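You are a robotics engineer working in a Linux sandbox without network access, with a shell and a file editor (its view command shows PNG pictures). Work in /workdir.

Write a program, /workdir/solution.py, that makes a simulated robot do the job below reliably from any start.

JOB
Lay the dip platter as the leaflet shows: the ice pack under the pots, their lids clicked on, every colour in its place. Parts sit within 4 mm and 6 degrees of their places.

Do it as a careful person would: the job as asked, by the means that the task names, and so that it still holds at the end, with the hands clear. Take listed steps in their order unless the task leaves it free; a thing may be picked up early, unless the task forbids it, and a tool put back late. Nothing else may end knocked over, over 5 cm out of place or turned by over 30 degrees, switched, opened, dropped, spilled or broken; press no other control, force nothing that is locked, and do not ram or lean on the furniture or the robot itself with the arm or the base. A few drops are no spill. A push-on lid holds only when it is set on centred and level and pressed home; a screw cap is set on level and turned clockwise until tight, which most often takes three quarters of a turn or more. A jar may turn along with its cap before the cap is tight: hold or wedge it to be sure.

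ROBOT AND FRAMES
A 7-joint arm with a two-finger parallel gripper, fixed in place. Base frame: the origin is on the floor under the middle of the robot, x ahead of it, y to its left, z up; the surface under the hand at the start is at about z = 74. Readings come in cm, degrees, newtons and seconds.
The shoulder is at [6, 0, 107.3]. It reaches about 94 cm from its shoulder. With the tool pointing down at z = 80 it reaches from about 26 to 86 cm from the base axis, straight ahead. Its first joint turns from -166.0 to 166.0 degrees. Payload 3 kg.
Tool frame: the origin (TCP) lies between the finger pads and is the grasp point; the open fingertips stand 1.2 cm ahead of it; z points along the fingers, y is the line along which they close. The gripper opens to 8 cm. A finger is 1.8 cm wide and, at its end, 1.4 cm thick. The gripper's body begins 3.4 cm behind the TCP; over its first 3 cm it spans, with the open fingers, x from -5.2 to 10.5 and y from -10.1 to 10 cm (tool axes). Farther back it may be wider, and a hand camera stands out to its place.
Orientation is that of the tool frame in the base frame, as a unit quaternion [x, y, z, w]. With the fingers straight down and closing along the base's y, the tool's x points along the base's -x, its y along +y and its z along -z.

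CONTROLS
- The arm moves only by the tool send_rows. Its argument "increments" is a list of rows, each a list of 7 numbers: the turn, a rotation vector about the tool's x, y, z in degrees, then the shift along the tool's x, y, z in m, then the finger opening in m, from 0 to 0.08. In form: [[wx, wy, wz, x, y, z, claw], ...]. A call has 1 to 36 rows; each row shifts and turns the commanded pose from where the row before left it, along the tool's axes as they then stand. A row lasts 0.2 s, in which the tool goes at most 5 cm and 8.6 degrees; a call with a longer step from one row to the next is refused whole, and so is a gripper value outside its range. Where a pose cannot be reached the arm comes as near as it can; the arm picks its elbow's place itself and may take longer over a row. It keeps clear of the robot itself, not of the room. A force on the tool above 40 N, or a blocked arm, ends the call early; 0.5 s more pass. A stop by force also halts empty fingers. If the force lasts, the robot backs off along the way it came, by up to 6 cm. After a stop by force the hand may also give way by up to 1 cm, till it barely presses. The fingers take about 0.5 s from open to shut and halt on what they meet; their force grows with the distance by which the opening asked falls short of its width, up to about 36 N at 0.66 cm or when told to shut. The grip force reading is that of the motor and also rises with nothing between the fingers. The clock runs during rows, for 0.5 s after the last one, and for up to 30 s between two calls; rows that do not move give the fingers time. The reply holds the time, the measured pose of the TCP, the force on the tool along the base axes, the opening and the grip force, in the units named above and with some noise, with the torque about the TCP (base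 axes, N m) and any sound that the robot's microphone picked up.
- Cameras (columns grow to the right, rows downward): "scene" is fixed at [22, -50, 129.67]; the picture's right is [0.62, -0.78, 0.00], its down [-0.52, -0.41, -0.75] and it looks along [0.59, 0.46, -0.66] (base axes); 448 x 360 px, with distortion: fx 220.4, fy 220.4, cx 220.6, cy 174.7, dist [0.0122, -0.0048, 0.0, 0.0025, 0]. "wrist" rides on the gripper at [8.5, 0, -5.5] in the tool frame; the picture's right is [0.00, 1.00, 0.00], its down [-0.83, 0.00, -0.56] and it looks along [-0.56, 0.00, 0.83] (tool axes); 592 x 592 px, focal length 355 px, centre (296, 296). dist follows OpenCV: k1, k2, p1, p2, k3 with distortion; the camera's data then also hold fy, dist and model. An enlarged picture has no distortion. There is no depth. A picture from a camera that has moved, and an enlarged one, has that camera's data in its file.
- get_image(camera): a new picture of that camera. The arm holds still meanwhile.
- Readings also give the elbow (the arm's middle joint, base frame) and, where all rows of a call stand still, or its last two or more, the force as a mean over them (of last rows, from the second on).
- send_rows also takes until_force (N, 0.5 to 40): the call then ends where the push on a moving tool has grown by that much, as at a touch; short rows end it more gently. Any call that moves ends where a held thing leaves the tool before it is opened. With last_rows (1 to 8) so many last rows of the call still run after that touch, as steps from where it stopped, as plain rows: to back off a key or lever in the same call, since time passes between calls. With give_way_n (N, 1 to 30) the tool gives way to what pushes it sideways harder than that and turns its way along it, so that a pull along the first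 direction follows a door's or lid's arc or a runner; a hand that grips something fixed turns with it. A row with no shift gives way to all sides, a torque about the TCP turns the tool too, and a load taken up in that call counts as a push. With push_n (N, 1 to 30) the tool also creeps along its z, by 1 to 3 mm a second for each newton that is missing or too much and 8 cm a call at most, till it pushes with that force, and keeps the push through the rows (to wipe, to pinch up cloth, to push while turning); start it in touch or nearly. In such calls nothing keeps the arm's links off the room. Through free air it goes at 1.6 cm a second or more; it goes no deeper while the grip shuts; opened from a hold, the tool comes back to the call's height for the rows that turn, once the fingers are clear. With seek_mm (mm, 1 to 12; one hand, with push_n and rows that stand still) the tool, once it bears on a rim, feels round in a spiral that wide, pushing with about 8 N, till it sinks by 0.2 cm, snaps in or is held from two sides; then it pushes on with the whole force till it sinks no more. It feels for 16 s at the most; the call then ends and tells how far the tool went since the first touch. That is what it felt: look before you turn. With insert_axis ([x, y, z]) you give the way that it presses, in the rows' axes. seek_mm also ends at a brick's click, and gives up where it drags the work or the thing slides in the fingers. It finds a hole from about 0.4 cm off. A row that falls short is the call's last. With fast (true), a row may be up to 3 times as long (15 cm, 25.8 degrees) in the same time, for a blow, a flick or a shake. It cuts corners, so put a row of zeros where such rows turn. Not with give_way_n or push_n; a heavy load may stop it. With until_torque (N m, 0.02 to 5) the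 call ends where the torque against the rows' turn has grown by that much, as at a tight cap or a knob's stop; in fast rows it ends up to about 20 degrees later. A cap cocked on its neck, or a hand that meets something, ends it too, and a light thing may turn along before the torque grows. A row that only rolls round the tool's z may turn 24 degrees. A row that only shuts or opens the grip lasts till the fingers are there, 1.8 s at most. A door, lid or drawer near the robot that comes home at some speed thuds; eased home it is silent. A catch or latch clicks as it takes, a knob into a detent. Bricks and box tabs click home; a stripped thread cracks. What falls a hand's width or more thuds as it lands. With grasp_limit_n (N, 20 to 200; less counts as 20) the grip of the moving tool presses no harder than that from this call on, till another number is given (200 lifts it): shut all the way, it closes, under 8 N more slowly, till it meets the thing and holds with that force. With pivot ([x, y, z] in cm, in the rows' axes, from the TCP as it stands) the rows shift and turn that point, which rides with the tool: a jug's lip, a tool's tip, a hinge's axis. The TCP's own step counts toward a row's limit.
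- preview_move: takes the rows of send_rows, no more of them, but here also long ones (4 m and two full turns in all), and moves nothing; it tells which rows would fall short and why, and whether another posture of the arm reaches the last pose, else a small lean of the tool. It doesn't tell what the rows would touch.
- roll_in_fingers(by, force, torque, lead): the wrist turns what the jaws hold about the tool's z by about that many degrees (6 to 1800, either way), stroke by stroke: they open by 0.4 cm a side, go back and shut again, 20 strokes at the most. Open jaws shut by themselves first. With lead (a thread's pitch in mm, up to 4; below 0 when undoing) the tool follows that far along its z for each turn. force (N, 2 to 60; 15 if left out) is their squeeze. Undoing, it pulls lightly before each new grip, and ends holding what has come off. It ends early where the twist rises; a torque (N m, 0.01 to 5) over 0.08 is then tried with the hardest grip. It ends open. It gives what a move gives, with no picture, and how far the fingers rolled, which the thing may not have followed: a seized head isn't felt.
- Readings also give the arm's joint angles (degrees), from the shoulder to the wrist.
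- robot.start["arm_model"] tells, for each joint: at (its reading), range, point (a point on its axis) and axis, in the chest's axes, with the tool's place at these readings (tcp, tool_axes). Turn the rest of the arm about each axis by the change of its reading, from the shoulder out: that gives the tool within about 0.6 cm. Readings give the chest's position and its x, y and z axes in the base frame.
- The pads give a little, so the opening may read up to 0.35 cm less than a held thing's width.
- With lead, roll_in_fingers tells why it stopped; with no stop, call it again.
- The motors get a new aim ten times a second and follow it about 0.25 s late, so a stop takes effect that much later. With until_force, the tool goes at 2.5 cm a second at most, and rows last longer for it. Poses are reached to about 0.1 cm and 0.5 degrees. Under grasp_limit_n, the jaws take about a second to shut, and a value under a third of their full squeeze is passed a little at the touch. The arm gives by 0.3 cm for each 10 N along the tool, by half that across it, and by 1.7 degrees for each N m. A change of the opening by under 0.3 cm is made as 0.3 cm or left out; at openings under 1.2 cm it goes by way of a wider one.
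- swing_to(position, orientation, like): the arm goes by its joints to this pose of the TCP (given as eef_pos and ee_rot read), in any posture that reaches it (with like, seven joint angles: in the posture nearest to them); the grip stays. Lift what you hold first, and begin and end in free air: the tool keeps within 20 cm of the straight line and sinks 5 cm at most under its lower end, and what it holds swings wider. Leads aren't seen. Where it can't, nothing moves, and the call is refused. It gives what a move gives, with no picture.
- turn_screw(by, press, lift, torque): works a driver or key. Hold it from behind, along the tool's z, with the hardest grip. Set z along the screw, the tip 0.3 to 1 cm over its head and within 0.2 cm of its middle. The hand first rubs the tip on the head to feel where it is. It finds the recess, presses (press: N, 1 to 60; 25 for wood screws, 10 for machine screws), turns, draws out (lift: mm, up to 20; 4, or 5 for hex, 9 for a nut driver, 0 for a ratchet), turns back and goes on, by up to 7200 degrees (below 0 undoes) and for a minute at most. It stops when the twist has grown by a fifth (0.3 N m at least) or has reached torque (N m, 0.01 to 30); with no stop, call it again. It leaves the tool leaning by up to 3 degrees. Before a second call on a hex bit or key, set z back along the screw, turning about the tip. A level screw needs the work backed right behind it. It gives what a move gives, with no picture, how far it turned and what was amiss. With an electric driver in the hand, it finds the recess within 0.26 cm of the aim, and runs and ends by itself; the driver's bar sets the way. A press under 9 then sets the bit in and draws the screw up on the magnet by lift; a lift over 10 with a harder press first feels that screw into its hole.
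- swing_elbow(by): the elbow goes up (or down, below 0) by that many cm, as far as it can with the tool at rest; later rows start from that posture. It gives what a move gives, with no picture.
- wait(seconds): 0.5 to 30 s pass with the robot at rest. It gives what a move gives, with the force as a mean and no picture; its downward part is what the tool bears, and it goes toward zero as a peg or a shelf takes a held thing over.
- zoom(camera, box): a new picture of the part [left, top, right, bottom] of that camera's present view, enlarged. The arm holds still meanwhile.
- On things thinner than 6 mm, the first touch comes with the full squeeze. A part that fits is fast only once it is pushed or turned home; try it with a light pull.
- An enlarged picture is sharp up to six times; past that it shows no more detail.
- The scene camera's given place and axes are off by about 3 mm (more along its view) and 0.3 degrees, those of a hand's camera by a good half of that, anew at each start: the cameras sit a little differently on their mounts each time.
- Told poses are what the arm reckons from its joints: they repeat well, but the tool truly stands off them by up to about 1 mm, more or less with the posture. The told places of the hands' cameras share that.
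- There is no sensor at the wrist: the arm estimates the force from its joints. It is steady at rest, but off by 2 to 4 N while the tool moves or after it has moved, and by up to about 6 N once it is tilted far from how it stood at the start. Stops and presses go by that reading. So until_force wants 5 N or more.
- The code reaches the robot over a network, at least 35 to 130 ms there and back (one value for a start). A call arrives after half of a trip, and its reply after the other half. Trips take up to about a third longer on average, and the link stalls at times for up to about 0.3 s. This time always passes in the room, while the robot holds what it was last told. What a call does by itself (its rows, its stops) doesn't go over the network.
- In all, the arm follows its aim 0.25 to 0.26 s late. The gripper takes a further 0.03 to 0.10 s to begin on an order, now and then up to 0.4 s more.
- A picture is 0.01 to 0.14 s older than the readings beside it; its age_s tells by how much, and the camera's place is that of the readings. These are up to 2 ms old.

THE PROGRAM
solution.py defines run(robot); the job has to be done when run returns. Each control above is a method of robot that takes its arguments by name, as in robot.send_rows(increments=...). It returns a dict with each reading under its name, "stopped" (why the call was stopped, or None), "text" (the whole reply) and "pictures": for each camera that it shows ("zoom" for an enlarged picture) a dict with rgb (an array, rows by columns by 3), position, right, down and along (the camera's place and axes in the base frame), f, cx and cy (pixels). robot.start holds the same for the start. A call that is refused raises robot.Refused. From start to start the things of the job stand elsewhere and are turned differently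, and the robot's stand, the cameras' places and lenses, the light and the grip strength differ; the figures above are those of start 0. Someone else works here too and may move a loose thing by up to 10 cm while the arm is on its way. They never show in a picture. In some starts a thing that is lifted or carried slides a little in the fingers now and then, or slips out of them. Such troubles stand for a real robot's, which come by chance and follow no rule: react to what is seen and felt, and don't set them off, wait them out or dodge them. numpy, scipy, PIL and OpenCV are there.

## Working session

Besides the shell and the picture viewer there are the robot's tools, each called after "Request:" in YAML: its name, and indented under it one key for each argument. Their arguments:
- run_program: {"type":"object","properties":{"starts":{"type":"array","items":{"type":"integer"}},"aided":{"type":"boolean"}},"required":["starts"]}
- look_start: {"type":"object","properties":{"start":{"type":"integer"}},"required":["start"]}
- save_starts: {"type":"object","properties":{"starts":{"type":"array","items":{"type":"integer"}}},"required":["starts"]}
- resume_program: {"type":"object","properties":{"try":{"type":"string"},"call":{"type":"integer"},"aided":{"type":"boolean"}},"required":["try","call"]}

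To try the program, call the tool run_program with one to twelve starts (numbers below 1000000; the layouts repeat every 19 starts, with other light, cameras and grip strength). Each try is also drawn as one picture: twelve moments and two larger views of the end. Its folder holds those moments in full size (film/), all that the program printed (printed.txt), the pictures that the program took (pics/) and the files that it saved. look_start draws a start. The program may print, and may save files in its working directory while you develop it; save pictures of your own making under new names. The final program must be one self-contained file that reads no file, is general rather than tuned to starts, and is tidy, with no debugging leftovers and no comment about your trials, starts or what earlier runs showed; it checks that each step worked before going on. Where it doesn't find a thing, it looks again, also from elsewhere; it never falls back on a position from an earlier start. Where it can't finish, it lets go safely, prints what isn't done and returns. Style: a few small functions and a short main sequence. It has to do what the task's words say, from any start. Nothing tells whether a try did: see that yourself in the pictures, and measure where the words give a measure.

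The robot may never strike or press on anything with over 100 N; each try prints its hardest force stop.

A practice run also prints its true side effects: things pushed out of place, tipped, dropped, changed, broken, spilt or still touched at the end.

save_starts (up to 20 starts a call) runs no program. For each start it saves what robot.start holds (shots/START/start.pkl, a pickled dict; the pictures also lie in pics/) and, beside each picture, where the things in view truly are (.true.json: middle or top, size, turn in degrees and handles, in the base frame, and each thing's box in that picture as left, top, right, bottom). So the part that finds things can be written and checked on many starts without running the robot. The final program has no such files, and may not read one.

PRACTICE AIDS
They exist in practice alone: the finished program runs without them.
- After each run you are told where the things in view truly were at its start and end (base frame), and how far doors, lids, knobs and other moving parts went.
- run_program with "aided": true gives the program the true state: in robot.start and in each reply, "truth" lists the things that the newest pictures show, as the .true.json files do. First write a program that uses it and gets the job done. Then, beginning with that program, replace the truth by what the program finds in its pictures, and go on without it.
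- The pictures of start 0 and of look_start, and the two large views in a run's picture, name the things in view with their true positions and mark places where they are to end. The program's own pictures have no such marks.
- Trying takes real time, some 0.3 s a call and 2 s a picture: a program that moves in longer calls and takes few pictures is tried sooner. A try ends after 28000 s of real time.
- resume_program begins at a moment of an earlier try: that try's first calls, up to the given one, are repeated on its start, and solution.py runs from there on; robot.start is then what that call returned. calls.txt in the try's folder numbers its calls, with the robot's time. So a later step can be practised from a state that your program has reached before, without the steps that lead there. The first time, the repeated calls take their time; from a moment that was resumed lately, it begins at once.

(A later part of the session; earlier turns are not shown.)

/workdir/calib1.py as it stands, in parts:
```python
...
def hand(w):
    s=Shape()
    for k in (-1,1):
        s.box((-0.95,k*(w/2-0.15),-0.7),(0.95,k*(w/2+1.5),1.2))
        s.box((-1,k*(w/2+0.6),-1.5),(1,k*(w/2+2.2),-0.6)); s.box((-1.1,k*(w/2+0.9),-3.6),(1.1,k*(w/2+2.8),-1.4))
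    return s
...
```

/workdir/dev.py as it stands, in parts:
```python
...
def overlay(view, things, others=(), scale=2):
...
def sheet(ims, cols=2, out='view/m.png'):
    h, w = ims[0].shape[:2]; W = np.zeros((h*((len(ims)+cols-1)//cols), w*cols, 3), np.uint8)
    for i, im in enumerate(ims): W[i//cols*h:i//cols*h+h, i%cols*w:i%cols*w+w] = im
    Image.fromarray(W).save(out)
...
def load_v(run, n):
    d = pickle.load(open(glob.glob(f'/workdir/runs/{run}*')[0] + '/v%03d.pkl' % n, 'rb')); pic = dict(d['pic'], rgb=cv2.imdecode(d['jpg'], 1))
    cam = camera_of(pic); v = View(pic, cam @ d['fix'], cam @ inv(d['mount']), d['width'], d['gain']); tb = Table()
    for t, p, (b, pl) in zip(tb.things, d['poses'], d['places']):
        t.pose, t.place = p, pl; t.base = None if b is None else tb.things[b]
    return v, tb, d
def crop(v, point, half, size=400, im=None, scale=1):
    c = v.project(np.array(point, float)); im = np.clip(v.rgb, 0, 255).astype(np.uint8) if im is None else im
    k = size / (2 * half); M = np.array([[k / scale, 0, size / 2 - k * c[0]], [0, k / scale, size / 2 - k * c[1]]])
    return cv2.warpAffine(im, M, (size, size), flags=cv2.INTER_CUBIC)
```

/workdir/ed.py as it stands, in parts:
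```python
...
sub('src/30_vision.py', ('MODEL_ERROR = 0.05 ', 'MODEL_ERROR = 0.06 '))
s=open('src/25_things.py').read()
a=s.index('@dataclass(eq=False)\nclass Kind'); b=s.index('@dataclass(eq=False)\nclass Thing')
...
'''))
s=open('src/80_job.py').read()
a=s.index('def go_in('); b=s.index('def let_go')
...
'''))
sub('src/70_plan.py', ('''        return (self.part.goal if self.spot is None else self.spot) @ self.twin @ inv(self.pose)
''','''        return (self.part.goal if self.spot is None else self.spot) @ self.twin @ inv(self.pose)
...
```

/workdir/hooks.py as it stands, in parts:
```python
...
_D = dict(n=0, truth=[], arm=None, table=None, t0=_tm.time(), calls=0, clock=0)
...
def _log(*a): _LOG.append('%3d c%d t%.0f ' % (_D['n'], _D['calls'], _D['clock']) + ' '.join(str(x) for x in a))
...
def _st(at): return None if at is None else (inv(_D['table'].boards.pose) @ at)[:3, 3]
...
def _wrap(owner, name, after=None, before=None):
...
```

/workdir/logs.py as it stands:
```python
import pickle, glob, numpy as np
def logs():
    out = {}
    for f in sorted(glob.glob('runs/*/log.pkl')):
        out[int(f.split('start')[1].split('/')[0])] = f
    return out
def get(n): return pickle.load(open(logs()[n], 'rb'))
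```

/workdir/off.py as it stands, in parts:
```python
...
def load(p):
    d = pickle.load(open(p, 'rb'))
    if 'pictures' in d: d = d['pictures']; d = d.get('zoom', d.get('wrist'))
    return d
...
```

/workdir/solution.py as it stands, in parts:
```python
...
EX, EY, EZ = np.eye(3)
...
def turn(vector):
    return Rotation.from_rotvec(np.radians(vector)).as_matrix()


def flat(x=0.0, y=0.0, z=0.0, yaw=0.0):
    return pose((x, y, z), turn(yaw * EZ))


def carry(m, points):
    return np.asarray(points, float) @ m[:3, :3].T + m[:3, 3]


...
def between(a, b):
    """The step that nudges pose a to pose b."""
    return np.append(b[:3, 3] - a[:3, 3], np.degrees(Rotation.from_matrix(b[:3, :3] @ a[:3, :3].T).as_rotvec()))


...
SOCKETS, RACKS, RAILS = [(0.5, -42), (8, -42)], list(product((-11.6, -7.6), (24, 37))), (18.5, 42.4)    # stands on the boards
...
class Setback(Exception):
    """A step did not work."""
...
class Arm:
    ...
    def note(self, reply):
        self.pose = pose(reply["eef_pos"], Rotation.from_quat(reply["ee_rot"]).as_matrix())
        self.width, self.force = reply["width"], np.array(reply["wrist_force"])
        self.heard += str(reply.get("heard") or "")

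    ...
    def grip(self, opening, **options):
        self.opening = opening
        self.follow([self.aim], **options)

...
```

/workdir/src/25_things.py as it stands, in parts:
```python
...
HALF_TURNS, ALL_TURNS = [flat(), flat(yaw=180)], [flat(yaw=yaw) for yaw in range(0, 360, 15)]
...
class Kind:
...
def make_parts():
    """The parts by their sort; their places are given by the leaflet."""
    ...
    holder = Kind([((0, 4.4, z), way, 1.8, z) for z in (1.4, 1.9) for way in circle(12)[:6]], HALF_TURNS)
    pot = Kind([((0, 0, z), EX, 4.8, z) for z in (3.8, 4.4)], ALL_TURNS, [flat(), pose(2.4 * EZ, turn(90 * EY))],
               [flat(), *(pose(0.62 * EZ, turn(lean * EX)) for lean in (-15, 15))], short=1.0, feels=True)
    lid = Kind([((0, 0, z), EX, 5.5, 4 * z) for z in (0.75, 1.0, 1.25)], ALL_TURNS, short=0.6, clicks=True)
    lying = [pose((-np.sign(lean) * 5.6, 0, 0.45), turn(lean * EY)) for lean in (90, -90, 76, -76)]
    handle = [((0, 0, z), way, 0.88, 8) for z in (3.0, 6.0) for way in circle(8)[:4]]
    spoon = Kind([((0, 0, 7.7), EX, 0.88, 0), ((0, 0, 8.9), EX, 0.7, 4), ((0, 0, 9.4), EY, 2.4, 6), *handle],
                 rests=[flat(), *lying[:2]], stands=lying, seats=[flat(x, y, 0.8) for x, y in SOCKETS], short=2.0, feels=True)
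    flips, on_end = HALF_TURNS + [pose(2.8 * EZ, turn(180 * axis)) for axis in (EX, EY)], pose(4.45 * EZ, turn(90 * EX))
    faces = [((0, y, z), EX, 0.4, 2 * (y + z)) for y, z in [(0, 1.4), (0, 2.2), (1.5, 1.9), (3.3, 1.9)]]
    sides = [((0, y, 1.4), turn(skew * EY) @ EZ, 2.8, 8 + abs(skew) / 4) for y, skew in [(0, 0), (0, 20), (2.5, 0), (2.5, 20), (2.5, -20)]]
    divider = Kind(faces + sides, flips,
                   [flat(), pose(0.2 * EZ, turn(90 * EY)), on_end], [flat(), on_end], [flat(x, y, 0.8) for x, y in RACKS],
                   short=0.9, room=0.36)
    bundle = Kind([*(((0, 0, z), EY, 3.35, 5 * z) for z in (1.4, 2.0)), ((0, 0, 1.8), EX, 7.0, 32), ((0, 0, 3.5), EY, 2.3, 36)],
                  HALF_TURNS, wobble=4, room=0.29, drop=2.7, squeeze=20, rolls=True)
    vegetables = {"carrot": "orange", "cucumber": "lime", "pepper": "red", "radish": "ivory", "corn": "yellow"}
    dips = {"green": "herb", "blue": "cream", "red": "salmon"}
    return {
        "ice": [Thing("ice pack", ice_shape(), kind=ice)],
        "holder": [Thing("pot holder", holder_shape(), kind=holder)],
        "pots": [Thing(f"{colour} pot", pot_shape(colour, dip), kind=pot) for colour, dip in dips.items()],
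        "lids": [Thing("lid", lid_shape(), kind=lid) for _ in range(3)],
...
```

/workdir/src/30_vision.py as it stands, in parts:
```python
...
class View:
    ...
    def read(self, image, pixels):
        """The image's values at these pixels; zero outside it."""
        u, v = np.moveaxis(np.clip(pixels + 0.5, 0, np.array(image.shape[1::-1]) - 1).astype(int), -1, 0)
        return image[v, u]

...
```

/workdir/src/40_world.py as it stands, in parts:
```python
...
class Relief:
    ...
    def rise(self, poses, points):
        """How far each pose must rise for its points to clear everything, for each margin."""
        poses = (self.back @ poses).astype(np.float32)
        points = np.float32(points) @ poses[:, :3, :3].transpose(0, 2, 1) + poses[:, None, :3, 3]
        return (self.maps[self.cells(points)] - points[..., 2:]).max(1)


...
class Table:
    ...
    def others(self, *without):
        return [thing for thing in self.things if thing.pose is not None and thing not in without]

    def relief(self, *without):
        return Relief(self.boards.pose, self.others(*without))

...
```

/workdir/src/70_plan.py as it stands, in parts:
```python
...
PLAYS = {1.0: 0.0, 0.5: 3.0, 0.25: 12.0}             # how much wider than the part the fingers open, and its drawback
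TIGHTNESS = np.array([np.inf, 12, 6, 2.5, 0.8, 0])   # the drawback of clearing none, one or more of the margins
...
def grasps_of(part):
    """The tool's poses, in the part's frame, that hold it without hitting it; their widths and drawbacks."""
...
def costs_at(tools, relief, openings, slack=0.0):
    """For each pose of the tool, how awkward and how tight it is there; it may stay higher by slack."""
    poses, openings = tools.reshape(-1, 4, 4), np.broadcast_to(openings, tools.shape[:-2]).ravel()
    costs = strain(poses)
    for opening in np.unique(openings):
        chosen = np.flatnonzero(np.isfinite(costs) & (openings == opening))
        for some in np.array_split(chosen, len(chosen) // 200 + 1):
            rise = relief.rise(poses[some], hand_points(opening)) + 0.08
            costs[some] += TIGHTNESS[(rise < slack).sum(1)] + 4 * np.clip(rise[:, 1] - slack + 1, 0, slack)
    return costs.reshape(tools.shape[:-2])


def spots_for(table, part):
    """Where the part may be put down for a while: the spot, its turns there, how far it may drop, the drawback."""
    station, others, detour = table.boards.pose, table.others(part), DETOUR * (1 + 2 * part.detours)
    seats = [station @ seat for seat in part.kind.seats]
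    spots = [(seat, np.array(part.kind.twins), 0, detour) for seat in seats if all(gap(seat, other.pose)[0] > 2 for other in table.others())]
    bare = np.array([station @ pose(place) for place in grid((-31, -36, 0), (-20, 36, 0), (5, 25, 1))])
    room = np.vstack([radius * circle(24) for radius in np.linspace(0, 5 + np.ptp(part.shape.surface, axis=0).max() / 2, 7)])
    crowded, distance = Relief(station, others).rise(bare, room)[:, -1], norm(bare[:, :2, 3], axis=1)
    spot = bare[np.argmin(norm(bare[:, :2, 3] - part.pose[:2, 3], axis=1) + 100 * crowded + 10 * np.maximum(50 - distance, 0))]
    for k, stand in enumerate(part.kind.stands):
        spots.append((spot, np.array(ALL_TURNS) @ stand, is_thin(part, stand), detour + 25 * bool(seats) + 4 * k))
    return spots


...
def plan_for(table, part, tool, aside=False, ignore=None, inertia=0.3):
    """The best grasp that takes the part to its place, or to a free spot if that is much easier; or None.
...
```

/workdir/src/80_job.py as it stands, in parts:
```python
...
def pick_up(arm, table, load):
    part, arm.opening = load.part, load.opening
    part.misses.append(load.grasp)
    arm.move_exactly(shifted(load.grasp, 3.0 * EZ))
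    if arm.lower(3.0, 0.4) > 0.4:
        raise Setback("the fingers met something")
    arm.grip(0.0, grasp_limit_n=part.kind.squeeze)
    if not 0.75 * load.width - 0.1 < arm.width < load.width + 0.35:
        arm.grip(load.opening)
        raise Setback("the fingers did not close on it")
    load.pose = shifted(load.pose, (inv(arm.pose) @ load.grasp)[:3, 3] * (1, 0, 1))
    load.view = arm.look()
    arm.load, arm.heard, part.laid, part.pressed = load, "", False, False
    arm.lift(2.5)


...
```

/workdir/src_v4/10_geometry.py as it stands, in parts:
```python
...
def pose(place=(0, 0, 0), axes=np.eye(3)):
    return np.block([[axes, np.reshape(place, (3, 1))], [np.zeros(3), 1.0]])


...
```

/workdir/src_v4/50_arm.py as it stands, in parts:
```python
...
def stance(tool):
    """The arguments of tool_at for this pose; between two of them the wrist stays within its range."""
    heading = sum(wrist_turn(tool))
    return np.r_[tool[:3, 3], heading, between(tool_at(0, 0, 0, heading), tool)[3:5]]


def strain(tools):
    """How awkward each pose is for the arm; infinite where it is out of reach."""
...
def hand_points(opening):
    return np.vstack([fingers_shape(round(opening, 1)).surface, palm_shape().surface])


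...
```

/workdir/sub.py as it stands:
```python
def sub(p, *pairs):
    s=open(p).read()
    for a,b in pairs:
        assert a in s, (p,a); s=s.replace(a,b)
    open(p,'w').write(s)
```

```bash
cd /workdir && export OMP_NUM_THREADS=1 && cat > q.py <<'E'
import sys; sys.argv.append('x')
exec(open('t_lost.py').read())
v,tb,d=load_v('022_start65',83); th=tb.things[15]
grasps,widths,dr=grasps_of(th); twins=np.array(th.kind.twins); relief=tb.relief(th)
tools=th.pose@twins[:,None]@grasps
print(len(grasps), np.unique(np.c_[widths,dr],axis=0,return_counts=True))
for sh in 0,1.0:
  for play in PLAYS:
    c=costs_at(tools,relief,widths+play,sh); print(sh,play,np.isfinite(c).sum(),c.min())
ok=np.isfinite(strain(tools.reshape(-1,4,4))); T=tools.reshape(-1,4,4)[ok]; W=np.tile(widths,4)[ok]
r=relief.rise(T[W>2],hand_points(3.3)); o=np.argsort(r[:,1])[:10]
for k in o: print(stance(T[W>2][k]).round(1), r[k])
r=plan_for(tb,th,v.hand.pose); print(r and (r.spot is not None, stance(r.grasp).round(1), stance(r.target).round(1), r.opening, r.cost, inv(r.pose)[:3,3]))
E
python q.py
```

```text
786 (array([[ 0.4,  0. ],
       [ 0.4,  1.6],
       [ 0.4,  4. ],
       [ 0.4,  7.6],
       [ 2.8,  5.2],
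       [ 2.8, 10.2]]), array([ 96,  96,  74,  74, 186, 260]))
0 1.0 0 inf
0 0.5 0 inf
0 0.25 0 inf
1.0 1.0 152 1.8430272818861173
1.0 0.5 156 1.8938490630445646
1.0 0.25 176 1.8645755530653165
[25.2 67.9 76.1 73.1 22.1 -3.6] [0.35 0.35 0.47 0.57 0.92]
[ 25.2  67.9  76.1 253.1  22.1  -3.6] [0.35 0.35 0.47 0.57 0.92]
[ 25.2  67.9  76.1 253.1  22.1  -3.6] [0.35 0.35 0.47 0.57 0.92]
[25.2 67.9 76.1 73.1 22.1 -3.6] [0.35 0.35 0.47 0.57 0.92]
[25.2 68.1 76.1 73.5  7.7  0.7] [0.33 0.36 0.37 0.43 0.73]
[ 25.2  68.1  76.1 253.5   7.7   0.7] [0.33 0.36 0.37 0.43 0.73]
[25.2 68.1 76.1 73.5  7.7  0.7] [0.33 0.36 0.37 0.43 0.73]
[ 25.2  68.1  76.1 253.5   7.7   0.7] [0.33 0.36 0.37 0.43 0.73]
[25.2 68.  76.1 73.3 14.9 -1.4] [0.36 0.36 0.43 0.51 0.83]
[ 25.2  68.   76.1 253.3  14.9  -1.4] [0.36 0.36 0.43 0.51 0.83]
(True, array([ 23.7,  63. ,  76.8, 252.5,  43.6, -10.4]), array([ 13.9,  53.3,  81.3,  69.9,  42.3, -15.4]), np.float64(3.8), np.float64(85.64584710902449), array([1.17, 2.93, 1.78]))
```

```bash
cd /workdir && export OMP_NUM_THREADS=1 && python - <<'E'
exec(open('sub.py').read())
sub('src/70_plan.py',("detour + 25 * bool(seats) + 4 * k))","detour + 25 * bool(seats) + 4 * k ** 3))"),
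("costs[some] += TIGHTNESS[(rise < slack).sum(1)] + 4 * np.clip(rise[:, 1] - slack + 1, 0, slack)","costs[some] += TIGHTNESS[(rise < slack).sum(1)] + 8 * np.clip(rise[:, 1] - slack + 1, 0, slack)"))
sub('src/25_things.py',
("""    flips, on_end = HALF_TURNS + [pose(2.8 * EZ, turn(180 * axis)) for axis in (EX, EY)], pose(4.45 * EZ, turn(90 * EX))
""","""    flips = HALF_TURNS + [pose(2.8 * EZ, turn(180 * axis)) for axis in (EX, EY)]
    ways_up = [flat(), pose(4.45 * EZ, turn(-90 * EX) @ turn(180 * EZ)), pose((-1.4, 0, 0.2), turn(90 * EY))]
"""),
("""    divider = Kind(faces + sides, flips,
                   [flat(), pose(0.2 * EZ, turn(90 * EY)), on_end], [flat(), on_end], [flat(x, y, 0.8) for x, y in RACKS],
                   short=0.9, room=0.36)
""","""    divider = Kind(faces + sides, flips, ways_up, ways_up, [flat(x, y, 0.8) for x, y in RACKS], short=0.9, room=0.36)
"""))
sub('src/80_job.py',
("""        arm.grip(load.opening)
        raise""","""        arm.grip(load.opening)
        part.doubts.append(part.pose)
        raise"""))
E
python - <<'E'
exec(open('/workdir/dev.py').read())
p=make_parts()['dividers'][0]
for s in p.kind.stands: print(carry(s,[(0,2.5,1.4)]), carry(s,p.shape.surface).min(0), carry(s,p.shape.surface).max(0))
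E
cat > drops.py <<'E'

# ---- deliberate drops
_R = np.random.default_rng()
_follow = Arm.follow
def _dfollow(arm, path, **o):
    k = _D.get('count')
    if arm.load and k is not None:
        if k < len(path) and not o:
            _D['count'] = None; part = arm.load.part; part._dropped = getattr(part, '_dropped', 0) + 1
            path = list(path[:k + 2])
            steps = [(between(a, b).reshape(2, 3) @ a[:3, :3]) for a, b in zip([arm.aim, *path], path)]
            rows = [[*sw, *sh / 100, (0 if i < k else min(arm.width + 0.7, 8)) / 100] for i, (sh, sw) in enumerate(steps)]
            arm.note(arm.robot.send_rows(increments=np.array(rows + [[0] * 6 + rows[-1][-1:]] * 2).tolist())); arm.aim = arm.pose
            _log('DROP', part.name, _st(arm.pose @ arm.load.pose))
            part.pose, arm.load = arm.pose @ arm.load.pose, None
            raise Setback('dropped on purpose')
        _D['count'] = k - len(path)
    return _follow(arm, path, **o)
Arm.follow = _dfollow
def _arm_drop(r, arm, table, load):
    if not getattr(load.part, '_dropped', 0) and _R.random() < _DROP.get(load.part.name.split()[-1], 0): _D['count'] = int(_R.integers(0, 22))
_wrap(None, 'pick_up', _arm_drop)
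_wrap(None, 'follow_slide', None, lambda *a: _D.update(count=None))
_lay_all = lay_all
def lay_all(arm, table, parts):
    try: _lay_all(arm, table, parts)
    except Setback as e:
        _log('FAILED', e); print('FAILED', e)
        if arm.load or parts[0].name in ('ice pack', 'pot holder') or 'pot' in parts[0].name: raise
def look_over(arm, table): return True
E
cat > build.sh <<'E'
#!/bin/sh
cd /workdir; cat src/[0-9]*.py > solution.py
[ "$1" = dev ] && cat hooks.py >> solution.py
[ -n "$2" ] && { echo "_DROP = dict($2)" >> solution.py; cat drops.py >> solution.py; }
python undefined.py; wc -l solution.py
E
./build.sh dev "pack=1,holder=1,pot=0.4,lid=0.7,spoon=0.7,divider=0.6,bundle=0.6"; (timeout 280 python t_all.py 19 22 25 28 &  timeout 280 python t_all.py 27 29 33 35; wait)
```

```text
[[0.  2.5 1.4]] [-0.2  -4.45  0.  ] [0.2  4.45 2.8 ]
[[-0.    1.4   6.95]] [-0.2 -0.   0. ] [0.2 2.8 8.9]
[[0.  2.5 0.2]] [-1.4  -4.45  0.  ] [1.4  4.45 0.4 ]
undefined set()
unused {'__init__', '__getattr__'}
1618 solution.py
8 72s 82 67 86 87 69 68 66 85 81 85 75 63 88 87 87 84 73 66 73 69 74 []
0 82s 79 74 83 80 62 63 60 83 80 81 71 61 87 84 79 77 66 57 68 69 68 []
3 64s 76 73 71 72 67 73 66 78 78 78 75 69 84 65 64 62 75 68 75 77 77 []
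10 82s 82 67 84 77 61 65 56 83 79 84 72 66 88 84 83 82 72 61 75 65 67 []
6 64s 88 67 87 90 74 78 68 86 85 84 81 66 87 86 80 79 73 73 71 77 72 ['leaflet 1.25/99.00 [0.61, 0.62, 0.67, 0.58]']
14 65s 84 73 89 85 69 71 69 86 85 83 76 72 90 88 76 74 74 61 72 79 69 []
9 66s 81 74 83 82 65 65 65 87 84 83 74 72 76 78 75 72 63 56 66 73 75 []
```

Request:
run_program:
  starts: [38,45,49,52]
  aided: true

```text
start 38: the program ran to its end; ended at 2377 s after 1280 calls; force stops 0; side effects: none; picture: runs/023_start38/film.png
truly, at the start (base frame, cm): bamboo platter middle [67.8, 5.4, 76.4], turned -90.0 degrees; ice pack middle [66.7, 36.0, 75.7], turned -90.0 degrees; pot holder middle [75.5, 36.0, 77.2], turned -90.0 degrees; blue dip pot middle [75.9, -15.0, 77.4], turned -90.0 degrees; green dip pot middle [75.9, -22.5, 77.4], turned -90.0 degrees; red dip pot middle [79.5, -29.1, 77.4], turned 174.0 degrees; dip spoon middle [76.1, -36.5, 80.4], turned -90.0 degrees; dip spoon middle [68.6, -36.5, 80.4], turned -90.0 degrees; white divider middle [60.5, 42.5, 76.2], turned -90.0 degrees; white divider middle [60.5, 29.5, 76.2], turned -90.0 degrees; white divider middle [56.5, 42.5, 76.2], turned -90.0 degrees; white divider middle [56.5, 29.5, 76.2], turned -90.0 degrees; carrot bundle middle [58.7, -25.0, 76.5], turned -90.0 degrees; cucumber bundle middle [46.6, -31.8, 75.7], turned 118.0 degrees; red pepper bundle middle [58.7, -19.5, 76.5], turned -90.0 degrees; white radish bundle middle [58.7, -14.0, 76.5], turned -90.0 degrees
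truly, at the end (base frame, cm): bamboo platter middle [67.8, 5.4, 76.4], turned -90.0 degrees; ice pack middle [72.9, 5.3, 75.7], turned -90.0 degrees; pot holder middle [32.6, 29.8, 75.4], turned -75.0 degrees; blue dip pot middle [75.9, -15.0, 77.4], turned -90.0 degrees; green dip pot middle [75.9, -22.5, 77.4], turned -90.0 degrees; red dip pot middle [79.5, -29.1, 77.4], turned 174.0 degrees; dip spoon middle [76.1, -36.5, 80.4], turned -90.0 degrees; dip spoon middle [68.6, -36.5, 80.4], turned -90.0 degrees; white divider middle [60.5, 42.5, 76.2], turned -90.0 degrees; white divider middle [60.5, 29.5, 76.2], turned -90.0 degrees; white divider middle [56.5, 42.5, 76.2], turned -90.0 degrees; white divider middle [56.5, 29.5, 76.2], turned -90.0 degrees; carrot bundle middle [58.7, -25.0, 76.5], turned -90.0 degrees; cucumber bundle middle [46.6, -31.8, 75.7], turned 118.0 degrees; red pepper bundle middle [58.7, -19.5, 76.5], turned -90.0 degrees; white radish bundle middle [58.7, -14.0, 76.5], turned -90.0 degrees
ice pack: dropped on purpose
pot holder: dropped on purpose
pot holder: the fingers did not close on it
pot holder: the pot holder was not found
pot holder: it is lost
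pot holder: the pot holder was not found
pot holder: it is lost
pot holder: it is lost
pot holder: the arm fell short
pot holder: the arm fell short
pot holder: the arm fell short
pot holder: the arm fell short
pot holder: the arm fell short
pot holder: it is lost
pot holder: it is lost
pot holder: it is lost
FAILED the pot holder could not be laid
Not finished: the pot holder could not be laid. Not laid: pot holder, green pot, blue pot, red pot, lid, lid, lid, spoon, spoon, divider, divider, divider, divider, carrot bundle, cucumber bundle, pepper bundle, radish bundle, corn bundle.
pics 288 calls 1280 real 2330

start 45: the program ran to its end; ended at 904 s after 454 calls; force stops 0; side effects: none; picture: runs/023_start45/film.png
truly, at the start (base frame, cm): bamboo platter middle [68.1, 15.5, 76.4], turned -90.0 degrees; ice pack middle [66.7, 46.0, 75.7], turned -90.0 degrees; pot holder middle [75.5, 46.0, 77.2], turned -90.0 degrees; blue dip pot middle [78.0, -5.6, 77.4], turned 99.0 degrees; green dip pot middle [75.9, -12.5, 77.4], turned -90.0 degrees; red dip pot middle [78.8, -20.3, 77.4], turned -10.0 degrees; dip spoon middle [76.1, -26.5, 80.4], turned -90.0 degrees; dip spoon middle [68.6, -26.5, 80.4], turned -90.0 degrees; white divider middle [60.5, 52.5, 76.2], turned -90.0 degrees; white divider middle [60.5, 39.5, 76.2], turned -90.0 degrees; white divider middle [56.5, 52.5, 76.2], turned -90.0 degrees; white divider middle [56.5, 39.5, 76.2], turned -90.0 degrees; carrot bundle middle [58.7, -15.0, 76.5], turned -90.0 degrees; cucumber bundle middle [43.9, -16.0, 75.7], turned -130.0 degrees; red pepper bundle middle [58.7, -9.5, 76.5], turned -90.0 degrees; white radish bundle middle [58.7, -4.0, 76.5], turned -90.0 degrees
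truly, at the end (base frame, cm): bamboo platter middle [68.1, 15.5, 76.4], turned -90.0 degrees; ice pack middle [72.5, 19.8, 77.9], turned -89.0 degrees; pot holder middle [75.5, 46.0, 77.2], turned -90.0 degrees; blue dip pot middle [78.0, -5.6, 77.4], turned 99.0 degrees; green dip pot middle [75.9, -12.5, 77.4], turned -90.0 degrees; red dip pot middle [78.8, -20.3, 77.4], turned -10.0 degrees; dip spoon middle [76.1, -26.5, 80.4], turned -90.0 degrees; dip spoon middle [68.6, -26.5, 80.4], turned -90.0 degrees; white divider middle [60.5, 52.5, 76.2], turned -90.0 degrees; white divider middle [60.5, 39.5, 76.2], turned -90.0 degrees; white divider middle [56.5, 52.5, 76.2], turned -90.0 degrees; white divider middle [56.5, 39.5, 76.2], turned -90.0 degrees; carrot bundle middle [58.7, -15.0, 76.5], turned -90.0 degrees; cucumber bundle middle [43.9, -16.0, 75.7], turned -130.0 degrees; red pepper bundle middle [58.7, -9.5, 76.5], turned -90.0 degrees; white radish bundle middle [58.7, -4.0, 76.5], turned -90.0 degrees
ice pack: dropped on purpose
ice pack: no grasp is free
ice pack: no grasp is free
ice pack: no grasp is free
ice pack: no grasp is free
ice pack: no grasp is free
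ice pack: no grasp is free
ice pack: no grasp is free
ice pack: no grasp is free
ice pack: no grasp is free
ice pack: no grasp is free
ice pack: no grasp is free
ice pack: no grasp is free
ice pack: no grasp is free
FAILED the ice pack could not be laid
Not finished: the ice pack could not be laid. Not laid: ice pack, pot holder, green pot, blue pot, red pot, lid, lid, lid, spoon, spoon, divider, divider, divider, divider, carrot bundle, cucumber bundle, pepper bundle, radish bundle, corn bundle.
pics 102 calls 454 real 1175

start 49: the program ran to its end; ended at 2910 s after 1824 calls; force stops 0; side effects: none; picture: runs/023_start49/film.png
truly, at the start (base frame, cm): bamboo platter middle [68.1, 20.5, 76.4], turned -90.0 degrees; ice pack middle [66.7, 51.0, 75.7], turned -90.0 degrees; pot holder middle [75.5, 51.0, 77.2], turned -90.0 degrees; blue dip pot middle [75.9, 0.0, 77.4], turned -90.0 degrees; green dip pot middle [75.9, -7.5, 77.4], turned -90.0 degrees; red dip pot middle [78.6, -14.9, 77.4], turned 116.0 degrees; dip spoon middle [76.1, -21.5, 80.4], turned -90.0 degrees; dip spoon middle [68.6, -21.5, 80.4], turned -90.0 degrees; white divider middle [60.5, 57.5, 76.2], turned -90.0 degrees; white divider middle [60.5, 44.5, 76.2], turned -90.0 degrees; white divider middle [56.5, 57.5, 76.2], turned -90.0 degrees; white divider middle [56.5, 44.5, 76.2], turned -90.0 degrees; carrot bundle middle [45.1, -8.7, 75.7], turned -37.0 degrees; cucumber bundle middle [58.7, -21.0, 76.5], turned -90.0 degrees; red pepper bundle middle [47.2, -18.3, 75.7], turned -144.0 degrees; white radish bundle middle [58.7, 1.0, 76.5], turned -90.0 degrees
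truly, at the end (base frame, cm): bamboo platter middle [68.2, 20.5, 76.4], turned -90.0 degrees; pot holder middle [73.3, 20.7, 79.4], turned -90.0 degrees; blue dip pot middle [73.3, 20.8, 79.2], turned -33.0 degrees; green dip pot middle [73.3, 29.4, 79.2], turned -89.0 degrees; red dip pot middle [73.4, 12.1, 79.2], turned -103.0 degrees; dip spoon middle [76.1, -21.5, 80.4], turned -90.0 degrees; dip spoon middle [68.6, -21.5, 80.4], turned -90.0 degrees; white divider middle [60.5, 44.5, 76.2], turned -90.0 degrees; white divider middle [56.5, 57.5, 76.2], turned -90.0 degrees; white divider middle [56.5, 44.5, 76.2], turned -90.0 degrees; carrot bundle middle [45.1, -8.7, 75.7], turned -37.0 degrees; cucumber bundle middle [58.7, -21.0, 76.6], turned -90.0 degrees; red pepper bundle middle [47.2, -18.3, 75.7], turned -144.0 degrees; white radish bundle middle [58.7, 1.0, 76.6], turned -90.0 degrees; baby corn bundle middle [58.7, -15.5, 76.6], turned -90.0 degrees; clear pot lid middle [73.3, 29.4, 81.7], turned -108.0 degrees
ice pack: dropped on purpose
pot holder: dropped on purpose
blue pot: dropped on purpose
lid: dropped on purpose
lid: it does not go in
lid: it did not click on
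lid: it did not click on
lid: it does not go in
lid: it does not go in
lid: it does not go in
lid: it does not go in
lid: it does not go in
lid: it does not go in
lid: it does not go in
lid: it does not go in
lid: dropped on purpose
lid: it does not go in
lid: it does not go in
lid: it does not go in
FAILED the lid could not be laid
Not finished: the lid could not be laid. Not laid: lid, spoon, spoon, divider, divider, divider, divider, carrot bundle, cucumber bundle, pepper bundle, radish bundle, corn bundle.
pics 262 calls 1824 real 3304

start 52: the program ran to its end; ended at 3608 s after 2063 calls; force stops 0; side effects: none; picture: runs/023_start52/film.png
truly, at the start (base frame, cm): bamboo platter middle [68.1, 10.5, 76.4], turned -90.0 degrees; ice pack middle [66.7, 41.0, 75.7], turned -90.0 degrees; pot holder middle [75.5, 41.0, 77.2], turned -90.0 degrees; blue dip pot middle [75.9, -10.0, 77.4], turned -90.0 degrees; green dip pot middle [75.9, -17.5, 77.4], turned -90.0 degrees; red dip pot middle [77.8, -25.7, 77.4], turned -104.0 degrees; dip spoon middle [76.1, -31.5, 80.4], turned -90.0 degrees; dip spoon middle [68.6, -31.5, 80.4], turned -90.0 degrees; white divider middle [60.5, 47.5, 76.2], turned -90.0 degrees; white divider middle [60.5, 34.5, 76.2], turned -90.0 degrees; white divider middle [56.5, 47.5, 76.2], turned -90.0 degrees; white divider middle [56.5, 34.5, 76.2], turned -90.0 degrees; carrot bundle middle [55.9, -22.9, 76.5], turned -3.0 degrees; cucumber bundle middle [60.5, -32.3, 76.5], turned -8.0 degrees; red pepper bundle middle [58.7, -14.5, 76.5], turned -90.0 degrees; white radish bundle middle [58.7, -9.0, 76.5], turned -90.0 degrees
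truly, at the end (base frame, cm): bamboo platter middle [68.0, 10.5, 76.4], turned -90.0 degrees; ice pack middle [73.0, 10.2, 75.7], turned -90.0 degrees; pot holder middle [73.0, 10.4, 79.4], turned 90.0 degrees; blue dip pot middle [73.1, 10.4, 79.2], turned -79.0 degrees; green dip pot middle [73.1, 19.1, 79.2], turned -82.0 degrees; red dip pot middle [73.0, 1.7, 79.2], turned 40.0 degrees; dip spoon middle [73.0, 5.9, 82.2], turned -91.0 degrees; dip spoon middle [75.7, 4.6, 80.1], turned -97.0 degrees; white divider middle [63.3, 18.5, 76.2], turned -180.0 degrees; white divider middle [63.5, 13.2, 76.2], turned 180.0 degrees; white divider middle [63.2, 7.8, 76.2], turned -180.0 degrees; white divider middle [63.2, 2.6, 76.2], turned 180.0 degrees; carrot bundle middle [63.4, 21.1, 76.5], turned 90.0 degrees; cucumber bundle middle [63.3, 15.6, 76.5], turned -90.0 degrees; red pepper bundle middle [63.3, 10.5, 76.6], turned -91.0 degrees; white radish bundle middle [61.4, 0.6, 77.5], turned 63.0 degrees
ice pack: no grasp is free
pot holder: dropped on purpose
red pot: dropped on purpose
lid: dropped on purpose
lid: dropped on purpose
spoon: dropped on purpose
spoon: it is not where it was
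spoon: dropped on purpose
spoon: no grasp is free
spoon: no grasp is free
spoon: no grasp is free
spoon: no grasp is free
spoon: no grasp is free
spoon: no grasp is free
spoon: no grasp is free
spoon: no grasp is free
spoon: no grasp is free
spoon: no grasp is free
spoon: no grasp is free
spoon: no grasp is free
spoon: no grasp is free
FAILED the spoon could not be laid
divider: dropped on purpose
corn bundle: dropped on purpose
radish bundle: it slipped out of the fingers
cucumber bundle: dropped on purpose
corn bundle: it slipped out of the fingers
radish bundle: no grasp is free
radish bundle: no grasp is free
radish bundle: no grasp is free
radish bundle: no grasp is free
radish bundle: no grasp is free
radish bundle: no grasp is free
radish bundle: no grasp is free
radish bundle: no grasp is free
radish bundle: no grasp is free
radish bundle: no grasp is free
radish bundle: no grasp is free
radish bundle: no grasp is free
radish bundle: no grasp is free
radish bundle: no grasp is free
radish bundle: no grasp is free
radish bundle: no grasp is free
radish bundle: no grasp is free
FAILED the radish bundle could not be laid
The platter is laid.
pics 410 calls 2063 real 3470
```

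```bash
cd /workdir && f(){ grep -v "confirm .* True.*off 0\.\|  exact\|  lower\|  base True\|  inhand" runs/023_start$1/log.txt | awk -v a=$2 -v b=$3 '$1>=a && $1<=b' | grep -i "$4" | cut -c1-175; }; echo 38; f 38 10 62 "holder\|!!\|DROP\|ice" | head -36; echo 45; f 45 10 26 "ice\|DROP" | head; echo 52; f 52 8 18 "ice" | head -12
```

```text
38
 10 c39 t89 confirm ice pack True [0.88, 0.89, 0.85, 0.85] [-1.37 30.67  0.81] ERR [-0.02  0.28 -0.07] yaw 0.2 tilt 0/0 
 10 c39 t89 plan ice pack  pick [90.  0. -0.] put [90.  0. -0.] open 6.0
 11 c48 t100 DROP ice pack [-1.32 30.68  6.55]
 11 c48 t100   !! put_down dropped on purpose
 16 c71 t134 search ice pack True [0.78, 0.55, 0.76, 0.73, 0.55, 0.81, 0.78, 0.78] [-1.16 30.53  0.83] ERR [-0.02  0.05 -0.07] yaw 0.2 tilt 0/0
 18 c79 t156 confirm ice pack True [0.66, 0.71, 0.67, 0.7] [-1.1  30.56  0.83] ERR [ 0.04  0.08 -0.07] yaw 0.3 tilt 0/0 
 18 c79 t156 confirm pot holder True [0.88, 0.88, 0.36] [ 7.39 30.47  1.91] ERR [-0.06  0.12  0.02] yaw 0.1 tilt 0/0 
 18 c79 t156 plan ice pack NONE
 18 c79 t156 plan ice pack  pick [90. -0.  0.] put [90.  0. -0.] open 6.5
 18 c79 t156 plan pot holder PARK pick [30. -0. -0.] put [45. -0. -0.] open 2.8
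 19 c83 t171 confirm pot holder True [0.94, 0.94, 0.45] [ 7.44 30.49  1.87] ERR [-0.02  0.13 -0.03] yaw 0.2 tilt 0/0 
 19 c83 t171 plan pot holder PARK pick [30. -0. -0.] put [45. -0. -0.] open 2.8
 20 c93 t186 DROP pot holder [-6.1  30.27  6.58]
 20 c93 t186   !! put_down dropped on purpose
 25 c116 t217 search pot holder True [0.09, 0.11, 0.88, 0.88, 0.9, 0.31] [ 0.05 30.31  2.66] ERR [-0.06  0.13  0.03] yaw 0.2 tilt 0/0
 27 c124 t236 confirm pot holder True [0.88, 0.88, 0.38] [ 0.05 30.31  2.65] ERR [-0.07  0.13  0.02] yaw 0.2 tilt 0/0 
 27 c124 t236 plan ice pack NONE
 27 c124 t236 plan ice pack  pick [90. -0.  0.] put [90.  0. -0.] open 6.5
 27 c124 t236 plan pot holder PARK pick [33. -0. -0.] put [45. -0. -0.] open 2.8
 28 c128 t249 confirm pot holder True [0.94, 0.94] [ 0.1  30.34  2.63] ERR [-0.02  0.16 -0.01] yaw 0.2 tilt 0/0 
 28 c128 t249 plan pot holder PARK pick [33. -0. -0.] put [45. -0. -0.] open 2.8
 31 c148 t277 confirm pot holder True [0.91, 0.91, 0.91] [-30.93  30.04   0.01] ERR [ 0.05  0.08 -0.02] yaw 0.4 tilt 0/0 
 31 c148 t277 CHECK pot holder off 46.80 15.0
 31 c148 t277 plan ice pack  pick [90. -0.  0.] put [90.  0. -0.] open 6.5
 32 c152 t284 confirm ice pack True [0.89, 0.89, 0.89, 0.88] [-1.17 30.68  0.8 ] ERR [ 0.01  0.19 -0.03] yaw 0.2 tilt 0/0 
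 32 c152 t284 plan ice pack  pick [90. -0. -0.] put [90.  0. -0.] open 6.5
 35 c172 t310 CHECK ice pack off 0.18 0.2
 35 c179 t326 plan pot holder  pick [15.  0. -0.] put [ 0.  0. -0.] open 2.8
 36 c183 t334 confirm pot holder True [0.93, 0.93, 0.92] [-30.98  30.     0.01] ERR [ 0.    0.04 -0.02] yaw 0.5 tilt 0/0 
 36 c183 t334 plan pot holder  pick [15. -0. -0.] put [ 0.  0. -0.] open 2.8
 36 c189 t343   !! pick_up the fingers did not close on it
 36 c189 t343   !! pick_up the fingers did not close on it
 41 c212 t376 search pot holder False [0.11, 0.12, 0.12, 0.17, 0.15, 0.13, 0.21, 0.14] [-30.97  30.01   0.01] (true far [32.6 29.8 75.4])
 46 c233 t416 search pot holder True [0.15, 0.13, 0.55, 0.49, 0.52, 0.16, 0.32, 0.54] [-9.4  42.2   6.13] (true far [32.6 29.8 75.4])
 48 c241 t440 confirm pot holder False [0.12] [-9.4  42.2   6.13] (true far [32.6 29.8 75.4]) 
 53 c262 t468 search pot holder False [0.16, 0.13, 0.3, 0.13, 0.19, 0.15, 0.37, 0.13] [-9.35 42.25  6.11] (true far [32.6 29.8 75.4])
45
 10 c39 t91 confirm ice pack True [0.82, 0.85, 0.77, 0.79] [-1.43 30.71  0.82] ERR [-0.05  0.26  0.01] yaw -0.0 tilt 0/0 
 10 c39 t91 plan ice pack  pick [90.  0.  0.] put [90.  0. -0.] open 6.0
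 11 c49 t107 DROP ice pack [4.86 0.58 9.79]
 11 c49 t107   !! put_down dropped on purpose
 16 c72 t141 search ice pack True [0.66, 0.67, 0.66, 0.67, 0.66, 0.66, 0.49, 0.7] [4.38 4.41 3.07] ERR [ 0.   -0.01  0.07] yaw -0.7 tilt 12/12
 18 c80 t163 confirm ice pack True [0.78, 0.82] [4.34 4.38 3.1 ] ERR [ 0.01 -0.05  0.1 ] yaw -0.4 tilt 12/12 
 18 c80 t163 plan ice pack NONE
 23 c103 t202 search ice pack True [0.68, 0.67, 0.68, 0.68, 0.5, 0.66, 0.68, 0.73] [4.37 4.4  3.07] ERR [-0.02 -0.01  0.07] yaw -0.7 tilt 12/12
 25 c111 t224 confirm ice pack True [0.73, 0.76] [4.37 4.36 3.1 ] ERR [ 0.   -0.06  0.1 ] yaw -0.3 tilt 12/12 
 25 c111 t224 plan ice pack NONE
52
  8 c31 t48 search ice pack True [0.83, 0.82, 0.82, 0.83, 0.8, 0.85, 0.81] [-1.32 30.49  0.8 ] ERR [-0.04  0.13 -0.11] yaw 0.1 tilt 0/0
  9 c35 t83 plan ice pack  pick [90.  0. -0.] put [90.  0. -0.] open 6.0
 10 c39 t91 confirm ice pack True [0.87, 0.88, 0.8, 0.8] [-1.38 30.8   0.81] ERR [-0.1   0.45 -0.1 ] yaw 0.1 tilt 0/0 
 10 c39 t91 plan ice pack  pick [90.  0. -0.] put [90.  0. -0.] open 6.0
 13 c57 t115 confirm ice pack True [0.63, 0.76, 0.36, 0.36] [ 4.88 -0.23  2.36] ERR [-0.05  0.57 -0.16] yaw 0.1 tilt 9/8 off 1.55 8.9
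 13 c57 t115 CHECK ice pack off 1.53 8.9
 14 c71 t137 confirm ice pack True [0.45, 0.42] [ 5.11 -0.33  2.55] ERR [0.03 0.24 1.6 ] yaw -1.1 tilt 17/0 off 1.71 17.3
 14 c71 t137 CHECK ice pack off 1.69 17.3
 14 c71 t137 plan ice pack NONE
```

```bash
cd /workdir && f(){ grep -v "confirm .* True.*off 0\.[0-2]\|  exact\|  lower\|  base True\|  inhand" runs/023_start$1/log.txt | awk -v a=$2 -v b=$3 '$1>=a && $1<=b' | grep -i "$4" | cut -c1-165; }; echo 49; grep "DROP\|left the tool" runs/023_start49/log.txt runs/023_start52/log.txt | cut -c10-170; f 49 60 130 "lid\|!!\|go_in" | head -48
```

```text
49
start49/log.txt: 11 c49 t107 DROP ice pack [ 4.94  0.01 10.25]
start49/log.txt: 20 c101 t204 DROP pot holder [ 5.78 10.03  8.46]
start49/log.txt: 37 c195 t357 DROP blue pot [ 5.58 -5.33  9.28]
start49/log.txt: 54 c287 t516 DROP lid [ 4.68 -8.68 12.48]
start49/log.txt:212 c1426 t2293 DROP lid [  2.44 -15.94  11.01]
start52/log.txt: 23 c122 t222 DROP pot holder [ 7.38 30.54  6.58]
start52/log.txt: 36 c192 t347 DROP red pot [  9.11 -33.77   8.43]
start52/log.txt: 61 c350 t611 DROP lid [  1.4  -17.43  10.9 ]
start52/log.txt: 74 c432 t749 DROP lid [ 3.69  0.4  12.1 ]
start52/log.txt: 87 c513 t883 DROP spoon [ 4.71  1.2  11.12]
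start52/log.txt:116 c644 t1156 DROP spoon [  7.75 -40.4   10.22]
start52/log.txt:223 c1168 t2012 DROP divider [-7.34 22.76  6.64]
start52/log.txt:243 c1276 t2187 DROP corn bundle [-14.49 -19.51   7.34]
start52/log.txt:252 c1321 t2266     send_rows stopped in row 6: the held thing left the tool; th None F [1.5, -0.8, -0.1] w 0.75 [-5.29 -7.02 10.12]
start52/log.txt:265 c1390 t2380 DROP cucumber bundle [ -7.51 -41.76   7.33]
start52/log.txt:288 c1519 t2588     send_rows stopped in row 3: the held thing left the tool; th None F [1.7, -0.3, 1.9] w 1.26 [-25.76 -35.95   9.88]
 61 c318 t569 confirm lid True [0.84, 0.84, 0.63] [  3.91 -16.87   1.04]  
 61 c318 t569 confirm lid True [0.88, 0.87, 0.88] [ -0.6  -35.49   0.8 ]  
 61 c318 t569 confirm lid True [0.8, 0.81, 0.69] [ -0.56 -20.61   0.61]  
 61 c318 t569 plan lid  pick [81.  1.  0.] put [45. -0.  0.] open 6.5
 62 c322 t582 confirm lid True [0.81, 0.85, 0.67] [  3.9  -17.05   1.08]  
 62 c322 t582 plan lid  pick [81. -2. -1.] put [45. -0.  0.] open 6.5
 64 c342 t610   go_in 1.0211971802911677 dz 0.92
 65 c354 t625   go_in 0.9987045155105818 dz 0.90
 66 c367 t640   go_in 1.0204059365117217 dz 0.92
 67 c380 t656   go_in 0.9801407218744771 dz 0.88
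 67 c381 t658   !! put_down it does not go in
 68 c390 t670   go_in 0.12999999999999545 dz 0.11
 73 c415 t707 search lid True [0.1, 0.75, 0.74, 0.71, 0.75, 0.73] [-19.84  -6.02   0.  ] 
 75 c423 t725 confirm lid True [0.81, 0.82, 0.7] [-19.92  -6.04   0.01]  
 75 c423 t725 confirm lid True [0.88, 0.88, 0.88] [ -0.59 -35.51   0.79]  
 75 c423 t725 confirm lid True [0.81, 0.82, 0.72] [ -0.6  -20.6    0.79]  
 75 c423 t725 plan lid  pick [30. -0. -0.] put [ 0. -0. -0.] open 6.5
 76 c427 t738 confirm lid True [0.83, 0.84, 0.74] [-19.93  -6.04   0.  ]  
 76 c427 t738 plan lid  pick [30. -0.  0.] put [ 0. -0. -0.] open 6.5
 78 c447 t767   go_in 0.8465047065254367 dz 0.75
 79 c460 t782   go_in 0.08647439750058084 dz -0.01
 80 c464 t786 CHECK lid off 0.24 0.0
 80 c478 t804   !! press_on it did not click on
 85 c501 t837 search lid True [0.49, 0.53, 0.51, 0.51, 0.43, 0.43, 0.59, 0.55] [ 5.39 -8.49  7.05] 
 87 c509 t858 confirm lid True [0.89, 0.89, 0.88] [ -0.6  -35.51   0.79]  
 87 c509 t858 confirm lid True [0.81, 0.81, 0.72] [ -0.61 -20.6    0.79]  
 87 c509 t858 plan lid  pick [30.  0. -0.] put [30. -0.  0.] open 6.5
 88 c513 t878 confirm lid True [0.8, 0.79, 0.76] [ 5.03 -8.66  7.04]  off 0.33 0.0
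 88 c513 t878 plan lid  pick [30.  0. -0.] put [30. -0.  0.] open 6.5
 90 c532 t904   go_in 0.11180372508323444 dz 0.01
 91 c536 t908 CHECK lid off 0.08 0.0
 91 c548 t925   !! press_on it did not click on
 96 c571 t958 search lid True [0.54, 0.53, 0.53, 0.63, 0.51, 0.45, 0.69, 0.53] [ 5.35 -8.49  7.69] 
 98 c579 t979 confirm lid True [0.79, 0.79, 0.52] [ 5.3  -8.47  8.05]  off 1.00 3.6
 98 c579 t979 confirm lid True [0.87, 0.86, 0.86] [ -0.59 -35.5    0.79]  
 98 c579 t979 confirm lid True [0.81, 0.81, 0.72] [ -0.6  -20.59   0.79]  
 98 c579 t979 plan lid  pick [-35.  -0.   4.] put [30. -0.  0.] open 6.5
 99 c583 t994 confirm lid True [0.8, 0.79, 0.65] [ 5.32 -8.42  8.1 ]  off 1.05 4.0
 99 c583 t994 plan lid  pick [-36.   2.   4.] put [30. -0.  0.] open 6.5
101 c603 t1024   go_in 1.0858851431403593 dz 0.99
102 c616 t1040   go_in 0.9230564271794179 dz 0.82
103 c627 t1053   go_in 0.9726287961155435 dz 0.87
104 c640 t1069   go_in 0.9655187597065833 dz 0.87
104 c641 t1070   !! put_down it does not go in
105 c650 t1083   go_in 0.09999999999999432 dz 0.11
110 c675 t1120 search lid True [0.12, 0.73, 0.74, 0.74, 0.73, 0.71] [-19.86  -5.97   0.01] 
112 c683 t1140 confirm lid True [0.82, 0.82, 0.7] [-19.95  -6.03   0.2 ]  
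112 c683 t1140 confirm lid True [0.86, 0.86, 0.85] [ -0.58 -35.5    0.79]  
```

```bash
cd /workdir && export OMP_NUM_THREADS=1 && grep "search spoon\|search radish" runs/023_start52/log.txt | cut -c1-170 | sed -n '4,8p;20,24p'; cat > q.py <<'E'
exec(open('dev.py').read())
ims=[]
def show(run,n,k,half=110,ov=True):
    v,tb,d=load_v(run,n); th=tb.things[k]
    im=overlay(v,[th] if ov else [],tb.others(th))
    ims.append(crop(v,carry(th.pose,th.shape.surface.mean(0)),half,400,im,2))
v,tb,d=load_v('023_start49',77); print([(i,t.name) for i,t in enumerate(tb.things)], d['load'])
k=[i for i,t in enumerate(tb.things) if t.name=='lid' and carry(inv(tb.boards.pose),t.pose[:3,3])[0]<-15][0]
show('023_start49',76,k,80,False); show('023_start49',75,k,80,False); show('023_start49',53,k,80,False)
show('023_start45',17,3,200); show('023_start52',10,3,280); show('023_start52',14,3,200)
for n,k in (121,11),(122,12),(300,17+[t.name for t in tb.things[17:]].index('radish bundle')): show('023_start52',n,k,120)
sheet(ims,3)
E
python q.py
```

```text
 92 c537 t918 search spoon False [0.35, 0.15, 0.15, 0.14, 0.31, 0.14, 0.31, 0.28] [ 4.7   1.21 11.12] (true far [75.7  4.6 80.1])
 97 c559 t964 search spoon True [0.59, 0.4, 0.4, 0.55, 0.36, 0.59, 0.21, 0.52] [-3.08  9.84  8.73] (true far [75.7  4.6 80.1])
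104 c588 t1029 search spoon True [0.34, 0.34, 0.3, 0.11, 0.13, 0.22, 0.23, 0.52] [ 7.54 -5.76  4.17] ERR [-0.56  0.13  3.59] yaw 27.0 tilt 6/114
112 c624 t1105 search spoon True [0.11, 0.17, 0.07, 0.16, 0.2, 0.2, 0.12, 0.51] [ 3.2  -5.45  7.29] ERR [ 0.83  0.15 -0.84] yaw 6.6 tilt 111/114
121 c667 t1191 search spoon True [0.19, 0.21, 0.23, 0.21, 0.15, 0.72, 0.72, 0.72] [  8.03 -42.09   0.8 ] ERR [ 0.11  0.08 -0.02] yaw 1.1 tilt 0/1
209 c1085 t1882 search spoon True [0.18, 0.15, 0.2, 0.91, 0.91] [ 2.49 -5.32  8.4 ] ERR [0.02 0.15 0.06] yaw 3.0 tilt 114/114
257 c1344 t2299 search radish bundle True [0.14, 0.26, 0.69, 0.53, 0.71, 0.58, 0.73] [ -6.94 -11.46   2.56] ERR [ 0.11  0.17 -0.11] yaw 33.9 tilt 61/119
300 c1573 t2682 search radish bundle True [0.73, 0.68, 0.67, 0.71, 0.68, 0.48, 0.71, 0.73] [ -6.94 -11.43   2.6 ] ERR [ 0.03  0.07 -0.13] yaw 33.1 tilt 61/119
307 c1604 t2740 search radish bundle True [0.73, 0.7, 0.72, 0.75, 0.35, 0.54, 0.71, 0.72] [ -6.94 -11.42   2.66] ERR [ 0.01  0.08 -0.11] yaw 34.0 tilt 61/119
314 c1635 t2799 search radish bundle True [0.13, 0.73, 0.7, 0.71, 0.72, 0.71, 0.66, 0.73] [ -6.98 -11.41   2.67] ERR [-0.03  0.08 -0.11] yaw 33.6 tilt 61/119
[(0, 'boards'), (1, 'platter'), (2, 'leaflet'), (3, 'ice pack'), (4, 'pot holder'), (5, 'green pot'), (6, 'blue pot'), (7, 'red pot'), (8, 'lid'), (9, 'lid'), (10, 'lid'), (11, 'spoon'), (12, 'spoon'), (13, 'divider'), (14, 'divider'), (15, 'divider'), (16, 'divider'), (17, 'carrot bundle'), (18, 'cucumber bundle'), (19, 'pepper bundle'), (20, 'radish bundle'), (21, 'corn bundle')] None
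```

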